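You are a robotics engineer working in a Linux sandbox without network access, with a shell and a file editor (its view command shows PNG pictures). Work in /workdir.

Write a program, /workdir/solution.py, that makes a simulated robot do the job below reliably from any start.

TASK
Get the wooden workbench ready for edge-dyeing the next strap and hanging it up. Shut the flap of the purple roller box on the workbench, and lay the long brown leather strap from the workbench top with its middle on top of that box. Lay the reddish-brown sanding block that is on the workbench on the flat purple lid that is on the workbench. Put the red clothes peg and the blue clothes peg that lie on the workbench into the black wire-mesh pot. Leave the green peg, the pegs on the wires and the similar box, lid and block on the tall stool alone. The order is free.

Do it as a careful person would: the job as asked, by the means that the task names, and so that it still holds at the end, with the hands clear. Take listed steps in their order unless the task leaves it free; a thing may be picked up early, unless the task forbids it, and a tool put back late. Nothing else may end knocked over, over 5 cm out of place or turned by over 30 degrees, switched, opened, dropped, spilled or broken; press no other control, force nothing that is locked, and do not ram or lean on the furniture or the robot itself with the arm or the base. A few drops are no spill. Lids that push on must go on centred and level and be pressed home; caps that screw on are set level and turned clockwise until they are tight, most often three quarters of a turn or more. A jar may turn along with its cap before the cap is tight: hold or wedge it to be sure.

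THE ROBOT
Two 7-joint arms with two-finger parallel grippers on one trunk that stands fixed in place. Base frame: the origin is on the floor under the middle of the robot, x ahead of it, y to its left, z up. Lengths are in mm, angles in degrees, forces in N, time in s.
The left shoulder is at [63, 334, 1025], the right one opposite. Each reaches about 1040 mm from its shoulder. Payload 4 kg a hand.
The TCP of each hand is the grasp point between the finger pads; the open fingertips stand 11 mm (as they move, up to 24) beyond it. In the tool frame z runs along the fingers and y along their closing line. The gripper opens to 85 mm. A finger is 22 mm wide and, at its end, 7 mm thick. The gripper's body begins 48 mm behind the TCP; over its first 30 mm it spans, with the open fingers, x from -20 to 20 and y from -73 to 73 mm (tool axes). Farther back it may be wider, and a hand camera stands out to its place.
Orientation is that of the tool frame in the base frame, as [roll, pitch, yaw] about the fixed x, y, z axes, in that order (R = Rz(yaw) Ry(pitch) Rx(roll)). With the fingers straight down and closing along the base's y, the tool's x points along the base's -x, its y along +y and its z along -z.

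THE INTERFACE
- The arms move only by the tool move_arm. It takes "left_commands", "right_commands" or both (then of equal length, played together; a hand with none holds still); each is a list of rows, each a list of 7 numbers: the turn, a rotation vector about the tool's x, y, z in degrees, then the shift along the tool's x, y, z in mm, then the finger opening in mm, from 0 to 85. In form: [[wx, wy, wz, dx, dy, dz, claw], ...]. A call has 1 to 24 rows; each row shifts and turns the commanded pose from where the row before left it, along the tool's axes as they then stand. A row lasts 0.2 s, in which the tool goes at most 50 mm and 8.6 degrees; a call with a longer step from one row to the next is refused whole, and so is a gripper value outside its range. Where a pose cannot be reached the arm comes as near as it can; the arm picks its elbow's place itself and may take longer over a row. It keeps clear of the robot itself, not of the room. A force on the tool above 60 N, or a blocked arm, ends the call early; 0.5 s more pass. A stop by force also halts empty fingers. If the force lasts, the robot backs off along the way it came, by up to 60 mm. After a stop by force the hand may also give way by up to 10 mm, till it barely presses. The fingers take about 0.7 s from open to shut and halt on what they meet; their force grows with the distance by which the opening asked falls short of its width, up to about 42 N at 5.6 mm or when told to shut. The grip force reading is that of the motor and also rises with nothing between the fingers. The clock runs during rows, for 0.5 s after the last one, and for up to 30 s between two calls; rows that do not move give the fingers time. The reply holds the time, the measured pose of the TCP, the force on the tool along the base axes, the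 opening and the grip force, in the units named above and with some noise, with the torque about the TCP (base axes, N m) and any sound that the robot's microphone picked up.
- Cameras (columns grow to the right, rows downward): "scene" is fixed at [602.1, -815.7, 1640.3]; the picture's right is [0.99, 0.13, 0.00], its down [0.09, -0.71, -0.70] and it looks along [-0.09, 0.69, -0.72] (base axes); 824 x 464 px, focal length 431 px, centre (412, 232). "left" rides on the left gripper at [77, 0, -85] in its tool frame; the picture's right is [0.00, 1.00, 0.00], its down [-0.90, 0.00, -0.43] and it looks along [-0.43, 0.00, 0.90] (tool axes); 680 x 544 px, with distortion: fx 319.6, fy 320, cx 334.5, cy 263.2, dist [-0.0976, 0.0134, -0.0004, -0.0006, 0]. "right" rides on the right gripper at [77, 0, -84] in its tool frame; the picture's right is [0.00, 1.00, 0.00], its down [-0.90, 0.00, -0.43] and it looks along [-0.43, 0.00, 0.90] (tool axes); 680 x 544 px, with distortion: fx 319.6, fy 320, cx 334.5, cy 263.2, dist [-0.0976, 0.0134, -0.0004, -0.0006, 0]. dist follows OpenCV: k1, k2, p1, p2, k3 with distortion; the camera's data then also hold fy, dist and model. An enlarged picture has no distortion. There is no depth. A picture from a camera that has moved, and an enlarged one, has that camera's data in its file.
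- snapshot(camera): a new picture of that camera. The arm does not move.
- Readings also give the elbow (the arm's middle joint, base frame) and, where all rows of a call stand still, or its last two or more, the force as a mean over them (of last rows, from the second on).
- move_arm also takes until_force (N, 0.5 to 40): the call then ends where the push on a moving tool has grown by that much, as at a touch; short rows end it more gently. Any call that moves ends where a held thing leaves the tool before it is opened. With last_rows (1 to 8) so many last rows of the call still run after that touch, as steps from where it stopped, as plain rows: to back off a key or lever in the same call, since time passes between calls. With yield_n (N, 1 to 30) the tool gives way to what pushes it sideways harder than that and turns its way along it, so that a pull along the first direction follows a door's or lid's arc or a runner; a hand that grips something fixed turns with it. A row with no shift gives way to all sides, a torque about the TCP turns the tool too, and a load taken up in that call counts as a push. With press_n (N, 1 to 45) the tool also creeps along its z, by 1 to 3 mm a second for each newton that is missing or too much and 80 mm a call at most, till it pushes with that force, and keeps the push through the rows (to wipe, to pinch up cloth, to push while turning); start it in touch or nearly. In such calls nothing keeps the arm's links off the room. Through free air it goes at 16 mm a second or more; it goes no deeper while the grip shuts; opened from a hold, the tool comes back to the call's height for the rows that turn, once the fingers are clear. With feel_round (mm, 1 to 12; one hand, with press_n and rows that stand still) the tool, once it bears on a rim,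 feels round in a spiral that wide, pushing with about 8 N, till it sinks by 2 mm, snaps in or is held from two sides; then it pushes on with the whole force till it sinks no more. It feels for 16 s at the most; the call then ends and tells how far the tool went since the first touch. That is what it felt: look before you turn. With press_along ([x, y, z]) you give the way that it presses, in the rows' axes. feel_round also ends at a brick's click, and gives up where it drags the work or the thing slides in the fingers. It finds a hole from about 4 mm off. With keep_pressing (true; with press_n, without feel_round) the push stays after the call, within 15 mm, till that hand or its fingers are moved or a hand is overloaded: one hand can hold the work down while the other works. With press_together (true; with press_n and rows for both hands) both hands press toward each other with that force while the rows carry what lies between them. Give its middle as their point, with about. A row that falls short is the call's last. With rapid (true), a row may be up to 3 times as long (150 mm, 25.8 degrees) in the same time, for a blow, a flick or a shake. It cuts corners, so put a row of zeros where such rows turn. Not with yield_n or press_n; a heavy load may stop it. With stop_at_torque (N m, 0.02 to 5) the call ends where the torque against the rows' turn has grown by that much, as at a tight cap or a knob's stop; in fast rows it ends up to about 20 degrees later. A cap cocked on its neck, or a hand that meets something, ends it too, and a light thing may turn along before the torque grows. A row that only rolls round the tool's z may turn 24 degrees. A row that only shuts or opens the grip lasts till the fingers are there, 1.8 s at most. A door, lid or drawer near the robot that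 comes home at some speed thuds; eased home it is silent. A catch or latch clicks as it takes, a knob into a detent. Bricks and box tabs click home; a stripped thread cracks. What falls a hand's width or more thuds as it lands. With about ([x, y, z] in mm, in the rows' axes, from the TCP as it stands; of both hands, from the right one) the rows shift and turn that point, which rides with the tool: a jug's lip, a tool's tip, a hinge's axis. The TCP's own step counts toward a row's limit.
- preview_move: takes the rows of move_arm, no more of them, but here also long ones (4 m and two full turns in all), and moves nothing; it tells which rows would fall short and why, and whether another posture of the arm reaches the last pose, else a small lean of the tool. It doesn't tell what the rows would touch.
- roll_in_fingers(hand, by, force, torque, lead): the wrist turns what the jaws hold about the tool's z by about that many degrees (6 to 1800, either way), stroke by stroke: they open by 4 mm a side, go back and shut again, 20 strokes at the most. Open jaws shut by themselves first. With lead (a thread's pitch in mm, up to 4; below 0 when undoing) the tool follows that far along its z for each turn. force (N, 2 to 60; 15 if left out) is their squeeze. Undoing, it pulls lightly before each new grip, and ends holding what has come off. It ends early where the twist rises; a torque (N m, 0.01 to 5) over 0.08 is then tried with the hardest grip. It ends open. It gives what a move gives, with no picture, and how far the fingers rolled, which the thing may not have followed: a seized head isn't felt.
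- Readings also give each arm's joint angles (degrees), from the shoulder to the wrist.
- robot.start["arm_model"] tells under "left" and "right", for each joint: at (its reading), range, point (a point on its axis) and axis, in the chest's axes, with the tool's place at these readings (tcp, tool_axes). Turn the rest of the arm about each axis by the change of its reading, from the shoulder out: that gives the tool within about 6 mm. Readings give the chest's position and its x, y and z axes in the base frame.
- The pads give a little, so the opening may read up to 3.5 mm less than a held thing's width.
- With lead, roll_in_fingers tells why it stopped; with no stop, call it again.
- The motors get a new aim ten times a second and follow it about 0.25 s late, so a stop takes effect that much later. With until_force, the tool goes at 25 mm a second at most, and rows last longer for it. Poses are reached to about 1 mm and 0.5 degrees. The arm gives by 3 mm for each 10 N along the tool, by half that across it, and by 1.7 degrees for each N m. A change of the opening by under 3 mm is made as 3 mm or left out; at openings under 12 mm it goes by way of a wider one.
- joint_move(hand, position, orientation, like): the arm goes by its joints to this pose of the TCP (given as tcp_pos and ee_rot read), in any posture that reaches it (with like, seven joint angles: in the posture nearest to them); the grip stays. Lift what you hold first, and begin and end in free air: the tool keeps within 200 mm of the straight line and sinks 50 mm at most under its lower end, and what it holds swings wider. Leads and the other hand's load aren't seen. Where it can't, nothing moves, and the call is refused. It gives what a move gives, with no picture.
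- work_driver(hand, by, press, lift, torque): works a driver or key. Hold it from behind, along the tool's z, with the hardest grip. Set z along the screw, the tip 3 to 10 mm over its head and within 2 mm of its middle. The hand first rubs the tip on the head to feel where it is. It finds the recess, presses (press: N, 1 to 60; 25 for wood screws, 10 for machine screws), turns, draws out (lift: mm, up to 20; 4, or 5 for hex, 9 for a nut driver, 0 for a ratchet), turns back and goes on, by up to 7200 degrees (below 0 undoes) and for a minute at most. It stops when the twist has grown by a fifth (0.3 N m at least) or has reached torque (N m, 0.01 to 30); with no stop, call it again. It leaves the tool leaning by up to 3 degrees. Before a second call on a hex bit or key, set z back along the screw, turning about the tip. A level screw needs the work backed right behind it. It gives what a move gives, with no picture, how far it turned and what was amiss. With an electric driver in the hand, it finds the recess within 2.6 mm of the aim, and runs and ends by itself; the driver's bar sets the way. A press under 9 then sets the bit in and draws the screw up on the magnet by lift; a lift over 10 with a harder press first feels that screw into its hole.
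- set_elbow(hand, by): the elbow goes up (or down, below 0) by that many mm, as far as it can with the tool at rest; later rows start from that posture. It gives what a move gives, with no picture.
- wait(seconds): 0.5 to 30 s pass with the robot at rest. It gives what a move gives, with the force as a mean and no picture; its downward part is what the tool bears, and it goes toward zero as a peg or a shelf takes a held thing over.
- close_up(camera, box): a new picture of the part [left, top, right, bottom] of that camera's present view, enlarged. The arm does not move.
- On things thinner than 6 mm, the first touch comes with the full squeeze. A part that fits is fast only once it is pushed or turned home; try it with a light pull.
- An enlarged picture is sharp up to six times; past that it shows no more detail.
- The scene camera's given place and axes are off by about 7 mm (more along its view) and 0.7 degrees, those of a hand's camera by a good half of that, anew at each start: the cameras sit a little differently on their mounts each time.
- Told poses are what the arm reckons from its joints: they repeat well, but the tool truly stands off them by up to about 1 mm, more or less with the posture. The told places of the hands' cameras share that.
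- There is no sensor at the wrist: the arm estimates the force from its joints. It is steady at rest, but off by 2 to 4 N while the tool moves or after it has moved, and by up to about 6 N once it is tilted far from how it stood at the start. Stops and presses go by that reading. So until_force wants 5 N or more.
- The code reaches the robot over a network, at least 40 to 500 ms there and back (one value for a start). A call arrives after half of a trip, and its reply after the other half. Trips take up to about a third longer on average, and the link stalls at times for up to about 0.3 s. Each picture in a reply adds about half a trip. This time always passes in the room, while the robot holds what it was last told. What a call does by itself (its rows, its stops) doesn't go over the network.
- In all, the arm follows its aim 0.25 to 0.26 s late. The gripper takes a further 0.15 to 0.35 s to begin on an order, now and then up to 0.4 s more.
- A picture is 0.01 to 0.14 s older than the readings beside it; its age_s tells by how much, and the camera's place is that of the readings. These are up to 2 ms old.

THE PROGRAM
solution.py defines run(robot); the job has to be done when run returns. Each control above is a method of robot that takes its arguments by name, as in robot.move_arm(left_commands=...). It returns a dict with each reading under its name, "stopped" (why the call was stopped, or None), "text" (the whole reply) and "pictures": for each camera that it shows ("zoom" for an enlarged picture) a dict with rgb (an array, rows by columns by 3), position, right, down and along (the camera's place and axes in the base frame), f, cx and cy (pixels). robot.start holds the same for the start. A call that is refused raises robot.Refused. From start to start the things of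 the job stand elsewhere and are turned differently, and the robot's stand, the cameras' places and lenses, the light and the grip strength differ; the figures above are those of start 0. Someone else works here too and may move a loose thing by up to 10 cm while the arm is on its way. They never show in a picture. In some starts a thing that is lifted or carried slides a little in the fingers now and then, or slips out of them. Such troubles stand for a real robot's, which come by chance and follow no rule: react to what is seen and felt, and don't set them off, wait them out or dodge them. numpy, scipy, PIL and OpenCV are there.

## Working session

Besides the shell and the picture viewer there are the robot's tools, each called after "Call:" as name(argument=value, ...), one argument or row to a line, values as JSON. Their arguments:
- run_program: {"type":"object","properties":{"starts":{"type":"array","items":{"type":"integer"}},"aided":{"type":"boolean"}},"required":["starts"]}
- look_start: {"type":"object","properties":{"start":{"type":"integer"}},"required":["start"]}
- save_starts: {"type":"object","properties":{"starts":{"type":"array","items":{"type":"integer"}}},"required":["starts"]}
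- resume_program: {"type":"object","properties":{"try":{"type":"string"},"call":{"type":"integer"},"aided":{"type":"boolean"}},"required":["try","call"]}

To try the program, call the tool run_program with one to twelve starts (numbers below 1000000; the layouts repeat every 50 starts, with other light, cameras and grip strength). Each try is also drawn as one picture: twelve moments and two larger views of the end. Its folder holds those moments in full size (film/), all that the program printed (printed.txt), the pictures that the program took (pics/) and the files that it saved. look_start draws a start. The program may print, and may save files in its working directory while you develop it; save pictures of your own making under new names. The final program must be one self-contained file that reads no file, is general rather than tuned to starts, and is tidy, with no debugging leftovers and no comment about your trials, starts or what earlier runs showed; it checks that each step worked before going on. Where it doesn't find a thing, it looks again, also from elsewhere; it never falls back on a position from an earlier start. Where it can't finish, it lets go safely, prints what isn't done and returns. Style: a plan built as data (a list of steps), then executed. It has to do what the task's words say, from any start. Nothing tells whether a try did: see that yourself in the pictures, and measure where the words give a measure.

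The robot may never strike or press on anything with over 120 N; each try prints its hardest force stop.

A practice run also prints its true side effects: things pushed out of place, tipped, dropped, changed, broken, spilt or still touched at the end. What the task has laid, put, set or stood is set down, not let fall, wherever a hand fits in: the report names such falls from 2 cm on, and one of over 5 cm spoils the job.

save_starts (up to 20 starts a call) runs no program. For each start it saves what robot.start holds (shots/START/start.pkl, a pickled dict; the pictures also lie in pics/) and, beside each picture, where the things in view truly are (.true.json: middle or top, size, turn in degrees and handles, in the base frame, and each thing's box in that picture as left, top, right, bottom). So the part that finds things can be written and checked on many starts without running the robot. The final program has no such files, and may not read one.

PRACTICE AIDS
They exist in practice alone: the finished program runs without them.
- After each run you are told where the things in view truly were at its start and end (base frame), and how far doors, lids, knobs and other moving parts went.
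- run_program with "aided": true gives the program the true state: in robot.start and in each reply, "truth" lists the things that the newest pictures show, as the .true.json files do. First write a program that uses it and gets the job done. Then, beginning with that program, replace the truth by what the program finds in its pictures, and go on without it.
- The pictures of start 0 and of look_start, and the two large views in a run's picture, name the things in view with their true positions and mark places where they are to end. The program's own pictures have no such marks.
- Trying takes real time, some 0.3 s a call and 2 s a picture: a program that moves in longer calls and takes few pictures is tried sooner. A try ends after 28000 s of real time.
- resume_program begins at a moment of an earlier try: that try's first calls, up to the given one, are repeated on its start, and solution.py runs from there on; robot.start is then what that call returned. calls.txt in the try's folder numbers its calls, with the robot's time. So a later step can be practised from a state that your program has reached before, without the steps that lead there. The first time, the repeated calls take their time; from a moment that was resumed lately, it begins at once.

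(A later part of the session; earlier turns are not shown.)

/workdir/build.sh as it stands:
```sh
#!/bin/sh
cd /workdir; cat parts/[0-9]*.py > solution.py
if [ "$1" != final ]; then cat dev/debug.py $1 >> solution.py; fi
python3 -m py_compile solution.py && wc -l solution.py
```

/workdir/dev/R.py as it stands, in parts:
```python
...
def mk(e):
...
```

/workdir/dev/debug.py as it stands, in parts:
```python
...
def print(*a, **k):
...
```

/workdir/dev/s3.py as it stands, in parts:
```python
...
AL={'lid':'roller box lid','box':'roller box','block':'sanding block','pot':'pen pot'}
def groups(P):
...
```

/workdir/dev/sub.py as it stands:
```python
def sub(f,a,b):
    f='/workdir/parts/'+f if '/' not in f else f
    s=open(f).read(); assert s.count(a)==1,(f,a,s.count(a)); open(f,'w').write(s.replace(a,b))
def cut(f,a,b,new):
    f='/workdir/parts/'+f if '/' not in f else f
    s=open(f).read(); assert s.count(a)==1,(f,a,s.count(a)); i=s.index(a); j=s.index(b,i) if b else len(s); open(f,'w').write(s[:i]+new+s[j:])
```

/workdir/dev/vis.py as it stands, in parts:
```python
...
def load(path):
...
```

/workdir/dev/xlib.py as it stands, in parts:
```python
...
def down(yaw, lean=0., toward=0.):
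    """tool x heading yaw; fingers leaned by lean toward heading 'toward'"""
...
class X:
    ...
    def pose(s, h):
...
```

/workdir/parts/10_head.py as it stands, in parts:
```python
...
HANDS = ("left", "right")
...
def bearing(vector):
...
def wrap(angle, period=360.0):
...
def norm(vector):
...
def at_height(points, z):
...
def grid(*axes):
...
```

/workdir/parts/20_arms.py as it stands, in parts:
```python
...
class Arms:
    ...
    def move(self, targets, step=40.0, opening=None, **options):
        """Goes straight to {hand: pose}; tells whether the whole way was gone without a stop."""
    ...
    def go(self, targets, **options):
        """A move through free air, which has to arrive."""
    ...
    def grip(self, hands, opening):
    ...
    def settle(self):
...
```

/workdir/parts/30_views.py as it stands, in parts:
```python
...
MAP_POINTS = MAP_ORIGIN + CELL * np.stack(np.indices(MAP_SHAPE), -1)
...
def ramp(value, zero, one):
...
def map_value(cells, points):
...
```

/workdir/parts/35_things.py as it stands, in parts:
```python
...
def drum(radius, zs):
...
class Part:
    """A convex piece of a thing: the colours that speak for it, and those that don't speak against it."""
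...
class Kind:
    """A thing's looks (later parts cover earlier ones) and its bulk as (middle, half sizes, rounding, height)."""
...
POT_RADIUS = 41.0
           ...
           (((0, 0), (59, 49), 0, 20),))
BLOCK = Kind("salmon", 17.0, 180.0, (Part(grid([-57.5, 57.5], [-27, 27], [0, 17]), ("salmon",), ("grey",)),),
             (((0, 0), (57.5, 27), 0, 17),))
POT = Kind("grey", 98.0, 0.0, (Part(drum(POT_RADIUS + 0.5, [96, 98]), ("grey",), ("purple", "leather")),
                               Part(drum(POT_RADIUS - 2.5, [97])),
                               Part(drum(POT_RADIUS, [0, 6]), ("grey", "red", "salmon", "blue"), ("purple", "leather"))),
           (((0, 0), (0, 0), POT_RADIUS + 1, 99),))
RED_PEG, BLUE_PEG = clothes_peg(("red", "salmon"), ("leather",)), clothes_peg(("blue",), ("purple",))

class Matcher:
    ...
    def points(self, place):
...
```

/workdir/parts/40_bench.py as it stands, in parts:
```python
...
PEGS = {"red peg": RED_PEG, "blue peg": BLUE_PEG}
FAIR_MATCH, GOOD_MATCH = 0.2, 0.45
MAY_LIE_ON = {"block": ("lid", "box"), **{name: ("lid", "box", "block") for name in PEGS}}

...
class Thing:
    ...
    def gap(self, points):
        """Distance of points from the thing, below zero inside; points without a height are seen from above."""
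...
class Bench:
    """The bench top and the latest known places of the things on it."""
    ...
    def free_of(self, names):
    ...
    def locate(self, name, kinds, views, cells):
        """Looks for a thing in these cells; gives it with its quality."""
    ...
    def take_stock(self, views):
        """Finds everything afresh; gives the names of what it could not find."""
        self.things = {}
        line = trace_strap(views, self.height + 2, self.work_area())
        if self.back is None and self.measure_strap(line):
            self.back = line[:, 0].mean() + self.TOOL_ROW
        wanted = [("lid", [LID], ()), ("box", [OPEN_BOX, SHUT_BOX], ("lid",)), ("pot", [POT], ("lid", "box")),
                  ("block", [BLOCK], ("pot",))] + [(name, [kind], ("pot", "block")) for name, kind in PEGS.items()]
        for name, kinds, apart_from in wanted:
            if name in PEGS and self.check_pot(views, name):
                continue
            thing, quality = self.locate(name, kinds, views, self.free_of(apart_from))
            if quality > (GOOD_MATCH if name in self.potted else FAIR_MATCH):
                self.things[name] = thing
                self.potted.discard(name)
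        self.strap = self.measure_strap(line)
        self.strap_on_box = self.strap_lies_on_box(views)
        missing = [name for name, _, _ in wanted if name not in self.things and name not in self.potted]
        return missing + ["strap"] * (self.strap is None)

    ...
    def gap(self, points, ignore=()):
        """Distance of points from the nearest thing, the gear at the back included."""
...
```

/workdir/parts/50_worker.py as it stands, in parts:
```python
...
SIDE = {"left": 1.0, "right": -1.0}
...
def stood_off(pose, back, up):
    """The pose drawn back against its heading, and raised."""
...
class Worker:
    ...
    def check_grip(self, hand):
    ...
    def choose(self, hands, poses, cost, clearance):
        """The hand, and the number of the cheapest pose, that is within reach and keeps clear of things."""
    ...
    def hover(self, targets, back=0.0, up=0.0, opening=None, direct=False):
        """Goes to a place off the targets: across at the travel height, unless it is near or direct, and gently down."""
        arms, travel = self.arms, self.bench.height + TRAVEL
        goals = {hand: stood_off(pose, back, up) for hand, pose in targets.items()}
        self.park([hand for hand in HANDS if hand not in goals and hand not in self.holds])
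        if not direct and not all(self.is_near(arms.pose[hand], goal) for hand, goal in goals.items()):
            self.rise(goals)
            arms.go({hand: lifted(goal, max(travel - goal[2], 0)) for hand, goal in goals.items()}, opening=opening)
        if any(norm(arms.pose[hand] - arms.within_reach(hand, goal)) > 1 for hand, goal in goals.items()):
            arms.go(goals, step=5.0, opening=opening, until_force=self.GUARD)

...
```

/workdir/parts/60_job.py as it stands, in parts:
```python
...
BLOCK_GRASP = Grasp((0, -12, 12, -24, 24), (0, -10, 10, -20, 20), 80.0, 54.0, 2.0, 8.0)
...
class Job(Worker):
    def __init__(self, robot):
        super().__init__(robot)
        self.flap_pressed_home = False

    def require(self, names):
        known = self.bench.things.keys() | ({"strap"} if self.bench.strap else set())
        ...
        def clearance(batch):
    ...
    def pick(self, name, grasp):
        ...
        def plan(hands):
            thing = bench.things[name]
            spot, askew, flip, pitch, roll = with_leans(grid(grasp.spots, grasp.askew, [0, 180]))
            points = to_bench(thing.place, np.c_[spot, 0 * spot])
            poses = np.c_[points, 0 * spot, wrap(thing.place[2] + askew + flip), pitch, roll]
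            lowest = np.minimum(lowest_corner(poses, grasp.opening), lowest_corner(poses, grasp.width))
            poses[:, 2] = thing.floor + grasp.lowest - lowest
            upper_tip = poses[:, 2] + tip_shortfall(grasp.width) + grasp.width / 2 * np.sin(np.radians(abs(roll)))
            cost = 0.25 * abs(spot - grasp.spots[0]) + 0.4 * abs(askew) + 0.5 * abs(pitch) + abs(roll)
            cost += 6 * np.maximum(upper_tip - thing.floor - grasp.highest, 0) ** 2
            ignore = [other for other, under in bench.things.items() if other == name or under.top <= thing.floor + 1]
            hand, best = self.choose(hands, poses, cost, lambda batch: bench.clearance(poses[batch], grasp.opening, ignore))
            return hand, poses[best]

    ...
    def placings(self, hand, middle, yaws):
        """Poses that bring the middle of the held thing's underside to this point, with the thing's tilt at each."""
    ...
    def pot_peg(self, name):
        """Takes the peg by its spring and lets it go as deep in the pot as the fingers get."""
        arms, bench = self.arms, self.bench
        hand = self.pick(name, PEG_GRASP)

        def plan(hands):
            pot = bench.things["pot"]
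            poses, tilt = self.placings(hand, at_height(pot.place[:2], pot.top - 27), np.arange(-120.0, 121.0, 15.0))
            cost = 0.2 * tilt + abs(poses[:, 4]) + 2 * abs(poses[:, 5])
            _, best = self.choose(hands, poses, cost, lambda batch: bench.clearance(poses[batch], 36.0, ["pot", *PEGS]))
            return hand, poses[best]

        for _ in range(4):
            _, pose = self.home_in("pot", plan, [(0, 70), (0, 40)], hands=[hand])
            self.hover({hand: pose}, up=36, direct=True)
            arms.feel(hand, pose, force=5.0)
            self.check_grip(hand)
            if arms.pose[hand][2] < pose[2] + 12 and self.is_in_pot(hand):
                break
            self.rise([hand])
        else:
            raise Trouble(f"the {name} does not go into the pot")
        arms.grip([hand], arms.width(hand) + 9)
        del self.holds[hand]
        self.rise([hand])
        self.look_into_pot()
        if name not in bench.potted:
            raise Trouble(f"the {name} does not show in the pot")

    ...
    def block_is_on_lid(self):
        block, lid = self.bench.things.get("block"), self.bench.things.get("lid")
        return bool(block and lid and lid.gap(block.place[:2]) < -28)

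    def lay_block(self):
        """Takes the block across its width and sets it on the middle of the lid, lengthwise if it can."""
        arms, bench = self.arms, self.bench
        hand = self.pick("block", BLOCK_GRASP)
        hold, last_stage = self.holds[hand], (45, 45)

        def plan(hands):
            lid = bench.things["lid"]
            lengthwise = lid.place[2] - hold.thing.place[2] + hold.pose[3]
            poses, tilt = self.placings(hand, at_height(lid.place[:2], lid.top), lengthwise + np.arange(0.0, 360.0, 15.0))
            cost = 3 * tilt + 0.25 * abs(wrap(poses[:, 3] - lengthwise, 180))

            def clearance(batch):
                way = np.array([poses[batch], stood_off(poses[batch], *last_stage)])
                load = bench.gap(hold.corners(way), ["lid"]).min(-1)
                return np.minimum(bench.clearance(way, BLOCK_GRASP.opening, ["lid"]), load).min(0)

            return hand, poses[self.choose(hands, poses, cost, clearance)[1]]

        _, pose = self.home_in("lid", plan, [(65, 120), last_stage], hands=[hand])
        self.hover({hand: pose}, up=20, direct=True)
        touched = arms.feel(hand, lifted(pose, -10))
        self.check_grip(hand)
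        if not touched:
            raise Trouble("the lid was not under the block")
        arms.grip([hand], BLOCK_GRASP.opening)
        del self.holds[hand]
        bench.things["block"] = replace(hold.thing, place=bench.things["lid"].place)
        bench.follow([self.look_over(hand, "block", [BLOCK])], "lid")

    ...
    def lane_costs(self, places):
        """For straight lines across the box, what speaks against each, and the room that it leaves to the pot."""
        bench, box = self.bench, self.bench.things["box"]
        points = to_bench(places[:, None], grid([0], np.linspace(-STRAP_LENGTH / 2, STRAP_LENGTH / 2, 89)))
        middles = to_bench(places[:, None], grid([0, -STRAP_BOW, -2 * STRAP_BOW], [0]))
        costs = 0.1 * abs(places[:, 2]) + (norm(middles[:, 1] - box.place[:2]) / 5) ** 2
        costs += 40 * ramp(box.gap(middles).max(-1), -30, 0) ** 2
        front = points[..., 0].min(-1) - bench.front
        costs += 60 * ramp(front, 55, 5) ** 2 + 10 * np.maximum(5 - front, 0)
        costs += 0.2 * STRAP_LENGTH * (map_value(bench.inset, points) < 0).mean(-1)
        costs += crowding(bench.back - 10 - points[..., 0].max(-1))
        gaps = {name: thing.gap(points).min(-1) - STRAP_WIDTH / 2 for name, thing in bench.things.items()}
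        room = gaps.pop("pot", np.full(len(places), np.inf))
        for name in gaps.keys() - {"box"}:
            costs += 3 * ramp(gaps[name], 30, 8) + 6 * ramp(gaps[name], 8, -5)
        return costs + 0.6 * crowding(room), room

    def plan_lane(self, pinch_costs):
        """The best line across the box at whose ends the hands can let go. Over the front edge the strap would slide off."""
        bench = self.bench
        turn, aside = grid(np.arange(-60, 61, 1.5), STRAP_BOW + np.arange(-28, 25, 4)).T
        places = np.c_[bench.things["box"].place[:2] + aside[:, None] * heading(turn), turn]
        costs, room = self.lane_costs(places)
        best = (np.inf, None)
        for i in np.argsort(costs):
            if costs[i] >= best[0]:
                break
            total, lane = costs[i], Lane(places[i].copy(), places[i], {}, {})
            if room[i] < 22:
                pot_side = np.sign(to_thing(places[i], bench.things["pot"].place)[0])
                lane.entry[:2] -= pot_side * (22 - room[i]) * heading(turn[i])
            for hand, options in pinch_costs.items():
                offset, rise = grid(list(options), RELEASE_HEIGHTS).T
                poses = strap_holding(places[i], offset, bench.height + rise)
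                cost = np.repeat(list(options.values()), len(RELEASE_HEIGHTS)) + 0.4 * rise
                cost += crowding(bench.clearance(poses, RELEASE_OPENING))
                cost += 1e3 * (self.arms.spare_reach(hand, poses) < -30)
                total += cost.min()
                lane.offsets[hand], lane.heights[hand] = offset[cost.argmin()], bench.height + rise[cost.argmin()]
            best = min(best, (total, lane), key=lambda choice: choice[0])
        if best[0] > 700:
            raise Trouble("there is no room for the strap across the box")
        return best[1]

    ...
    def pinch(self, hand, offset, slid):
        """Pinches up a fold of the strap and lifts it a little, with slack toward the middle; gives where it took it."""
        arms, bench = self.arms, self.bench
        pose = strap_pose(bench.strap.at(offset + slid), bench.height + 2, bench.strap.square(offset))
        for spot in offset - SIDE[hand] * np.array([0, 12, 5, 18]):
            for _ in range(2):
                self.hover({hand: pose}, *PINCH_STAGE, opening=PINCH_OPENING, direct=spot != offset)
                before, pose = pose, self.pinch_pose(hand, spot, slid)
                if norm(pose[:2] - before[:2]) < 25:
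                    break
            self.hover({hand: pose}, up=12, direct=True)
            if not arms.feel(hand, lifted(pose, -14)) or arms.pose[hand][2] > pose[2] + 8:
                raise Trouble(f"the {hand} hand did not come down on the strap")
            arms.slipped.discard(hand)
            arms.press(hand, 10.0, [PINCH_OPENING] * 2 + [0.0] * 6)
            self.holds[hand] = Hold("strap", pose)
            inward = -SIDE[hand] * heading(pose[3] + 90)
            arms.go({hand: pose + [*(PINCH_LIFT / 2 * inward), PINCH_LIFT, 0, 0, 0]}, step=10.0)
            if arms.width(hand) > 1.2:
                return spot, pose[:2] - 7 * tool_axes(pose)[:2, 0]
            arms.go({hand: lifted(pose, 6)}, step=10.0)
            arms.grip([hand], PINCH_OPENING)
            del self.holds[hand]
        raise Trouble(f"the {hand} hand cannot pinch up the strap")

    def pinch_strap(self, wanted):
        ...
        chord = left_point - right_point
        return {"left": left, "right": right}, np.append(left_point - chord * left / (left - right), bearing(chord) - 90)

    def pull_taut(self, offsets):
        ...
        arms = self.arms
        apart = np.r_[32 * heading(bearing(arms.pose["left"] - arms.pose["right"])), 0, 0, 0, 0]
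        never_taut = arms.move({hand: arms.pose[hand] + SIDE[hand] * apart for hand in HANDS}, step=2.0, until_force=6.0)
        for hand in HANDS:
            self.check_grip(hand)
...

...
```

View /workdir/pics/a.png

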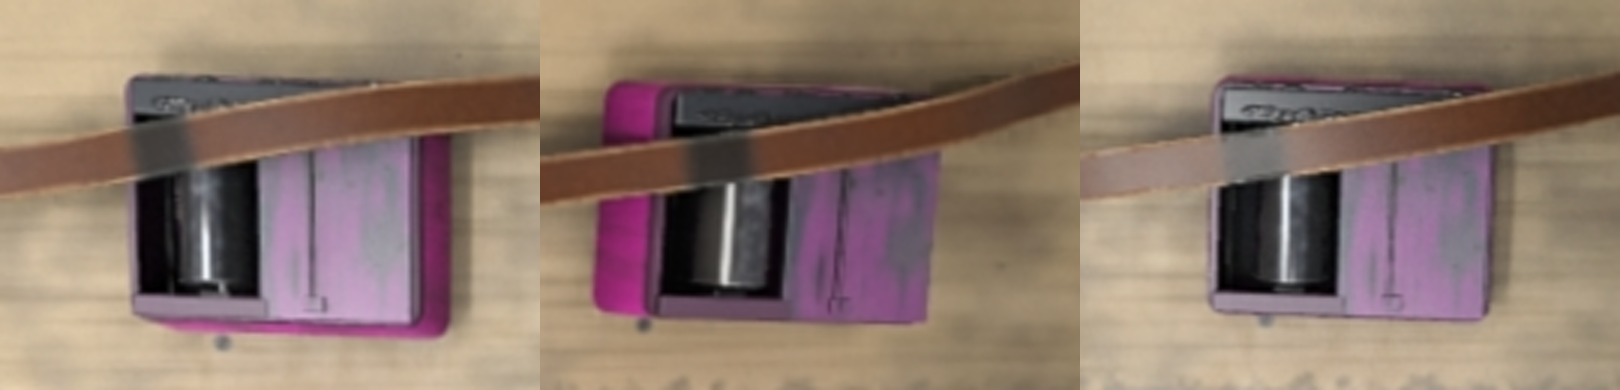

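```bash
cd /workdir && python3 - <<'E'
exec(open('/workdir/dev/sub.py').read())
sub('35_things.py','''BLOCK = Kind("salmon", 17.0, 180.0, (Part(grid([-57.5, 57.5], [-27, 27], [0, 17]), ("salmon",), ("grey",)),),
''','''BLOCK = Kind("salmon", 17.0, 180.0, (Part(grid([-57.5, 57.5], [-27, 27], [0, 17]), ("salmon",), ("grey", "leather")),),
''')
sub('60_job.py','''        self.flap_pressed_home = False

''','''        self.flap_pressed_home, self.block_set_down = False, False

''')
sub('60_job.py','''        return bool(block and lid and lid.gap(block.place[:2]) < -28)
''','''        return bool(self.block_set_down and block and lid and lid.gap(block.place[:2]) < -28)
''')
sub('60_job.py','''        hand = self.pick("block", BLOCK_GRASP)
        hold, last_stage = self.holds[hand], (45, 45)
''','''        self.block_set_down = False
        hand = self.pick("block", BLOCK_GRASP)
        hold, stages = self.holds[hand], [(65, 120), (45, 45)]
''')
sub('60_job.py','''            cost = 3 * tilt + 0.25 * abs(wrap(poses[:, 3] - lengthwise, 180))
''','''            cost = 3 * tilt + 0.25 * abs(wrap(poses[:, 3] - lengthwise, 180))
            cost += 30 * ramp(map_value(bench.inset, stood_off(poses, *stages[0])[:, :2]), 50, 0)
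''')
sub('60_job.py','stood_off(poses[batch], *last_stage)','stood_off(poses[batch], *stages[1])')
sub('60_job.py','[(65, 120), last_stage], hands','stages, hands')
sub('60_job.py','''        del self.holds[hand]
        bench.things["block"] = replace''','''        del self.holds[hand]
        self.block_set_down = True
        bench.things["block"] = replace''')
E
./build.sh; cat > dev/s4.py <<'E'
exec(open('/workdir/dev/s3.py').read().split("if __name__")[0])
for pre in sys.argv[1:]:
  for f in sorted(glob.glob(f'/workdir/runs/{pre}*/views.pkl')):
    run=f.split('/')[-2]; P=pickle.load(open(f,'rb')); G=groups(P)
    B=Bench([mk(e) for e in P[G[0]:G[0]+6]],800.); o=run
    for g in (G[1],G[-1]):
        V=[mk(e) for e in P[g:g+6]]; Q={}; loc=Bench.locate
        def L(self,name,*a):
            r=loc(self,name,*a); Q[name]=r[1]; return r
        Bench.locate=L; miss=B.take_stock(V); Bench.locate=loc
        T={t['name']:t for e in P[g:g+6] for t in e[5] or []}
        o+=f' | {miss} {B.strap_on_box} '+' '.join(f'{n} {Q[n]:.2f}/{norm(t.place[:2]-T[AL[n]]["centre"][:2]):.0f}' for n,t in B.things.items() if AL.get(n) in T)
    print(o,flush=True)
E
python3 dev/s4.py 019 017 018_start0 018_start3 018_start16
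```

```text
1559 solution.py
019_start18 | [] False lid 0.96/3 box 0.82/2 pot 0.46/5 block 0.84/6 | [] True lid 0.91/3 box 0.62/4 pot 0.30/3 block 0.86/3
019_start19 | [] False lid 0.87/3 box 0.62/11 pot 0.36/2 block 0.79/3 | [] True lid 0.86/4 box 0.46/8 pot 0.23/2 block 0.81/3
019_start52 | [] False lid 0.92/6 box 0.87/5 pot 0.53/3 block 0.83/3 | ['red peg'] True lid 0.73/5 box 0.59/6 pot 0.44/2 block 0.57/5
019_start55 | [] False lid 0.95/4 box 0.80/5 pot 0.59/3 block 0.88/2 | [] True lid 0.93/3 box 0.58/6 pot 0.59/4 block 0.78/4
019_start59 | [] False lid 0.93/2 box 0.78/5 pot 0.60/3 block 0.76/3 | [] True lid 0.73/2 box 0.59/5 pot 0.57/2 block 0.77/3
019_start61 | [] False lid 0.93/3 box 0.83/1 pot 0.50/5 block 0.80/1 | [] True lid 0.88/2 box 0.66/3 pot 0.45/5 block 0.72/2
019_start62 | [] False lid 0.89/3 box 0.77/4 pot 0.39/2 block 0.84/2 | [] True lid 0.74/3 box 0.51/4 pot 0.26/1 block 0.68/3
019_start63 | [] False lid 0.93/6 box 0.81/4 pot 0.47/3 block 0.88/5 | [] True lid 0.89/6 box 0.51/6 pot 0.42/4 block 0.78/6
019_start65 | [] False lid 0.90/2 box 0.70/5 pot 0.55/6 block 0.84/1 | [] True lid 0.89/2 box 0.56/6 pot 0.33/7 block 0.76/3
019_start67 | [] False lid 0.93/4 box 0.78/5 pot 0.74/3 block 0.88/4 | [] True lid 0.66/3 box 0.55/6 pot 0.49/3 block 0.41/4
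017_start12 | [] False lid 0.94/3 box 0.79/6 pot 0.40/3 block 0.90/6 | ['red peg'] True lid 0.77/2 box 0.53/3 pot 0.29/2 block 0.67/2
017_start13 | [] False lid 0.91/5 box 0.86/4 pot 0.55/4 block 0.82/1 | [] True lid 0.86/4 box 0.57/6 pot 0.56/4 block 0.75/6
017_start17 | [] False lid 0.95/4 box 0.86/4 pot 0.76/2 block 0.88/3 | [] True lid 0.91/4 box 0.57/4 pot 0.52/3 block 0.79/4
017_start2 | [] False lid 0.93/3 box 0.86/2 pot 0.34/9 block 0.85/2 | [] True lid 0.74/3 box 0.60/3 pot 0.27/9 block 0.58/3
017_start5 | [] False lid 0.90/4 box 0.69/3 pot 0.65/0 block 0.82/3 | ['red peg'] True lid 0.86/3 box 0.44/5 pot 0.56/0 block 0.81/1
017_start9 | [] False lid 0.89/3 box 0.65/5 pot 0.63/4 block 0.72/2 | [] True lid 0.69/2 box 0.45/5 pot 0.54/5 block 0.62/2
018_start0 | [] False lid 0.88/5 box 0.79/5 pot 0.41/8 block 0.84/2 | [] True lid 0.72/5 box 0.51/15 pot 0.37/7 block 0.58/3
018_start3 | [] False lid 0.93/2 box 0.58/5 pot 0.41/1 block 0.85/2 | ['red peg'] True lid 0.76/1 box 0.54/3 pot 0.26/1 block 0.72/2
018_start16 | [] False lid 0.96/3 box 0.85/2 pot 0.54/3 block 0.93/2 | ['red peg'] True lid 0.86/3 box 0.59/4 pot 0.50/3 block 0.80/3
```

```bash
cd /workdir && nproc && cat > dev/s5.py <<'E'
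exec(open('/workdir/dev/s3.py').read().split("if __name__")[0])
from multiprocessing import Pool
def one(f):
    run=f.split('/')[-2]; P=pickle.load(open(f,'rb')); G=groups(P); out=[]
    if len(G)<2: return out
    B=Bench([mk(e) for e in P[G[0]:G[0]+6]],800.)
    for g in sorted({G[1],G[min(2,len(G)-1)],G[-1]}):
        V=[mk(e) for e in P[g:g+6]]; B.take_stock(V); T={t['name']:t for e in P[g:g+6] for t in e[5] or []}
        if 'pen pot' not in T: continue
        c=np.array(T['pen pot']['centre'][:2]); cells=B.free_of(['lid','box'])
        t,q=B.locate('pot',[POT],V,cells); t2,q2=B.locate('pot',[POT],V,cells&(norm(MAP_POINTS-c)>70))
        out.append((round(q,2),round(q2,2),int(norm(t.place[:2]-c)),run,g))
    return out
fs=[f for pre in sys.argv[1:] for f in sorted(glob.glob(f'/workdir/runs/{pre}*/views.pkl'))]
with Pool(4) as p: R=sum(p.map(one,fs),[])
print(len(R)); print('lowest',sorted(R)[:10]); print('false',sorted(R,key=lambda r:-r[1])[:8]); print('err',sorted(R,key=lambda r:-r[2])[:5])
E
timeout 570 python3 dev/s5.py 014 015 016 017 018 019
```

```text
2
99
lowest [(np.float32(0.21), np.float32(-0.73), 8, '018_start6', 44), (np.float32(0.23), np.float32(-0.75), 4, '018_start4', 44), (np.float32(0.23), np.float32(-0.73), 5, '018_start4', 34), (np.float32(0.23), np.float32(-0.71), 2, '019_start19', 37), (np.float32(0.23), np.float32(-0.68), 1, '019_start19', 47), (np.float32(0.23), np.float32(-0.67), 8, '014_start0', 76), (np.float32(0.23), np.float32(-0.67), 9, '018_start6', 34), (np.float32(0.24), np.float32(-0.68), 1, '019_start62', 34), (np.float32(0.24), np.float32(-0.67), 8, '014_start0', 35), (np.float32(0.26), np.float32(-0.68), 1, '019_start62', 44)]
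false [(np.float32(0.34), np.float32(-0.63), 4, '018_start7', 34), (np.float32(0.5), np.float32(-0.64), 4, '014_start13', 36), (np.float32(0.52), np.float32(-0.64), 4, '014_start13', 46), (np.float32(0.55), np.float32(-0.64), 3, '017_start13', 8), (np.float32(0.53), np.float32(-0.64), 4, '017_start13', 41), (np.float32(0.55), np.float32(-0.65), 4, '014_start13', 10), (np.float32(0.4), np.float32(-0.65), 2, '017_start12', 8), (np.float32(0.29), np.float32(-0.65), 2, '017_start12', 45)]
err [(np.float32(0.51), np.float32(-0.7), 10, '018_start15', 34), (np.float32(0.5), np.float32(-0.7), 10, '018_start15', 44), (np.float32(0.34), np.float32(-0.69), 9, '017_start2', 8), (np.float32(0.61), np.float32(-0.71), 9, '018_start15', 8), (np.float32(0.23), np.float32(-0.67), 9, '018_start6', 34)]
```

```bash
cd /workdir && python3 - <<'E'
exec(open('/workdir/dev/sub.py').read())
sub('40_bench.py','''FAIR_MATCH, GOOD_MATCH = 0.2, 0.45
''','''FAINT_MATCH, FAIR_MATCH, GOOD_MATCH = -0.2, 0.2, 0.45       # from afar the pot's thin rim matches but faintly
''')
sub('40_bench.py','''            if quality > (GOOD_MATCH if name in self.potted else FAIR_MATCH):
''','''            if quality > (GOOD_MATCH if name in self.potted else FAINT_MATCH if name == "pot" else FAIR_MATCH):
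''')
E
./build.sh; grep -n "block_set_down\|FAINT" solution.py | cut -c1-140; awk 'length>120{print FILENAME": "FNR": "length}' parts/*.py; ls dev; ls runs | tail -3
```

```text
1559 solution.py
602:FAINT_MATCH, FAIR_MATCH, GOOD_MATCH = -0.2, 0.2, 0.45       # from afar the pot's thin rim matches but faintly
693:            if quality > (GOOD_MATCH if name in self.potted else FAINT_MATCH if name == "pot" else FAIR_MATCH):
1078:        self.flap_pressed_home, self.block_set_down = False, False
1232:        return bool(self.block_set_down and block and lid and lid.gap(block.place[:2]) < -28)
1237:        self.block_set_down = False
1263:        self.block_set_down = True
parts/35_things.py: 63: 121
parts/50_worker.py: 200: 121
parts/60_job.py: 142: 124
parts/60_job.py: 225: 122
parts/60_job.py: 285: 125
parts/60_job.py: 331: 121
parts/60_job.py: 360: 121
parts/60_job.py: 366: 121
D.py
R.py
V.py
c1.py
cal.py
collect.py
debug.py
e1.py
e2.py
e3.py
e4.py
e5.py
l1.py
l2.py
lay.py
lines.py
m1.py
m2.py
s2.py
s3.py
s4.py
s5.py
sl.sh
st.py
sub.py
t1.py
t2.py
t3.py
t4.py
t5.py
vis.py
xlib.py
019_start63
019_start65
019_start67
```

```bash
cd /workdir && for r in runs/018_* runs/019_*; do echo "$(basename $r) $(grep -E '^locate (red|blue) peg' $r/log.txt | head -2 | sed -E 's/.*q//' | tr '\n' ' ') inpot $(grep -B1 -E '^is_in_pot' $r/log.txt | grep 'fit grey' | sed -E 's/.*q//' | tr '\n' ' ') box $(grep -E '^locate box' $r/log.txt | sed -E 's/.*q//; s/ shut/s/' | head -5 | tr '\n' ' ')"; done
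```

```text
018_start0 0.80 0.78  inpot 0.51 0.55  box 0.78 0.81s 0.74s 0.48s 
018_start1 0.88 0.85  inpot 0.49 0.42  box 0.79 0.82s 0.81s 0.61s 
018_start10 0.82 0.82  inpot 0.64 0.48  box 0.75 0.84s 0.78s 0.57s 
018_start11 0.88 0.81  inpot 0.55 0.50  box 0.74 0.60s 0.75s 0.55s 
018_start14 0.81 0.78  inpot 0.69 0.62  box 0.80 0.67s 0.67s 0.54s 
018_start15 0.79 0.78  inpot 0.45 0.48  box 0.62 0.61s 0.54s 0.41s 
018_start16 0.77 0.74  inpot 0.56 0.53  box 0.85 0.80s 0.81s 0.59s 
018_start3 0.88 0.84  inpot 0.48 0.40  box 0.57 0.69s 0.63s 0.53s 
018_start4 0.86 0.83  inpot 0.47 0.33  box 0.79 0.75s 0.80s 0.60s 0.59s 
018_start6 0.81 0.78  inpot 0.56 0.49  box 0.69 0.70s 0.63s 0.45s 
018_start7 0.83 0.85  inpot 0.69 0.61  box 0.77 0.76s 0.78s 0.60s 
018_start8 0.88 0.87  inpot 0.37 0.26  box 0.71 0.75s 0.69s 0.40s 0.54s 
019_start18 0.81 0.79  inpot 0.51 0.46  box 0.81 0.82s 0.84s 0.61s 
019_start19 0.85 0.84  inpot 0.44 0.33  box 0.62 0.74s 0.67s 0.36s 0.46s 
019_start52 0.88 0.68  inpot 0.46 0.55  box 0.87 0.75s 0.76s 0.59s 
019_start55 0.83 0.67  inpot 0.60 0.57  box 0.79 0.78s 0.76s 0.58s 
019_start59 0.87 0.81  inpot 0.71 0.50  box 0.78 0.81s 0.80s 0.59s 
019_start61 0.87 0.86  inpot 0.57 0.52  box 0.83 0.65s 0.85s 0.66s 
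019_start62 0.82 0.86  inpot 0.46 0.40  box 0.74 0.64s 0.72s 0.49s 
019_start63 0.85 0.86  inpot 0.49 0.34  box 0.81 0.80s 0.71s 0.53s 
019_start65 0.86 0.78  inpot 0.55 0.50  box 0.72 0.70s 0.76s 0.56s 
019_start67 0.87 0.85  inpot 0.57 0.53  box 0.78 0.79s 0.70s 0.70s 0.55s 
```

```bash
cd /workdir && python3 - <<'E'
exec(open('/workdir/dev/sub.py').read())
sub('35_things.py','''POT = Kind("grey", 98.0, 0.0, (Part(drum(POT_RADIUS + 0.5, [96, 98]), ("grey",), ("purple", "leather")),
                               Part(drum(POT_RADIUS - 2.5, [97])),
                               Part(drum(POT_RADIUS, [0, 6]), ("grey", "red", "salmon", "blue"), ("purple", "leather"))),
''','''POT = Kind("grey", 98.0, 0.0,
           (Part(drum(POT_RADIUS + 0.5, [96, 98]), ("grey",), ("purple", "leather")),
            Part(drum(POT_RADIUS - 2.5, [97])),
            Part(drum(POT_RADIUS, [0, 6]), ("grey", "red", "salmon", "blue"), ("purple", "leather"))),
''')
sub('50_worker.py','"""Goes to a place off the targets: across at the travel height, unless it is near or direct, and gently down."""','"""Goes to a place off the targets: across at the travel height, unless near or direct, then gently down."""')
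sub('60_job.py','''            hand, best = self.choose(hands, poses, cost, lambda batch: bench.clearance(poses[batch], grasp.opening, ignore))
''','''            hand, best = self.choose(hands, poses, cost, lambda i: bench.clearance(poses[i], grasp.opening, ignore))
''')
sub('60_job.py','''lambda batch: bench.clearance(poses[batch], 36.0, ["pot", *PEGS]))''','''lambda i: bench.clearance(poses[i], 36.0, ["pot", *PEGS]))''')
sub('60_job.py','''            poses, tilt = self.placings(hand, at_height(lid.place[:2], lid.top), lengthwise + np.arange(0.0, 360.0, 15.0))
''','''            poses, tilt = self.placings(hand, at_height(lid.place[:2], lid.top), lengthwise + np.arange(0, 360, 15))
''')
sub('60_job.py','"""The best line across the box at whose ends the hands can let go. Over the front edge the strap would slide off."""','"""The best line across the box at whose ends the hands can let go."""')
sub('60_job.py','''        front = points[..., 0].min(-1) - bench.front
''','''        front = points[..., 0].min(-1) - bench.front        # along the front edge the strap would slide off
''')
sub('60_job.py','"""Pinches up a fold of the strap and lifts it a little, with slack toward the middle; gives where it took it."""','"""Pinches up a fold of the strap and lifts it a little toward the middle; gives where it took it."""')
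sub('60_job.py','''        return {"left": left, "right": right}, np.append(left_point - chord * left / (left - right), bearing(chord) - 90)
''','''        middle = left_point - chord * left / (left - right)
        return {"left": left, "right": right}, np.append(middle, bearing(chord) - 90)
''')
sub('60_job.py','''        never_taut = arms.move({hand: arms.pose[hand] + SIDE[hand] * apart for hand in HANDS}, step=2.0, until_force=6.0)
''','''        targets = {hand: arms.pose[hand] + SIDE[hand] * apart for hand in HANDS}
        never_taut = arms.move(targets, step=2.0, until_force=6.0)
''')
E
awk 'length>120{print FILENAME": "FNR": "length}' parts/*.py
cat > dev/e6.py <<'E'
# practice only: one hand drops its end of the strap part way through the n-th carry
_cs = Job.carry_strap; _n = [0]
def _carry_strap(self, offsets, start, goal, **k):
    _n[0] += 1
    x, y = self.bench.things['box'].place[:2]
    cases = {(555, 17): ('left', 2, .9), (635, -215): ('right', 2, .9), (807, 141): ('left', 1, .8), (589, -63): ('right', 2, .5), (570, 14): ('right', 3, .5), (637, -111): ('left', 4, .5)}
    hand, n, share = cases[min(cases, key=lambda c: np.hypot(c[0] - x, c[1] - y))]
    if _n[0] == n:
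        _cs(self, offsets, start, start + share * (goal - start), **k)
        print('DROP', hand, n)
        self.arms.grip([hand], 70.0); self.arms.settle(); self.arms.grip([hand], 0.0); self.arms.slipped.add(hand)
        for h in HANDS: self.check_grip(h)
    return _cs(self, offsets, start, goal, **k)
Job.carry_strap = _carry_strap
E
./build.sh dev/e6.py
```

```text
1576 solution.py
```

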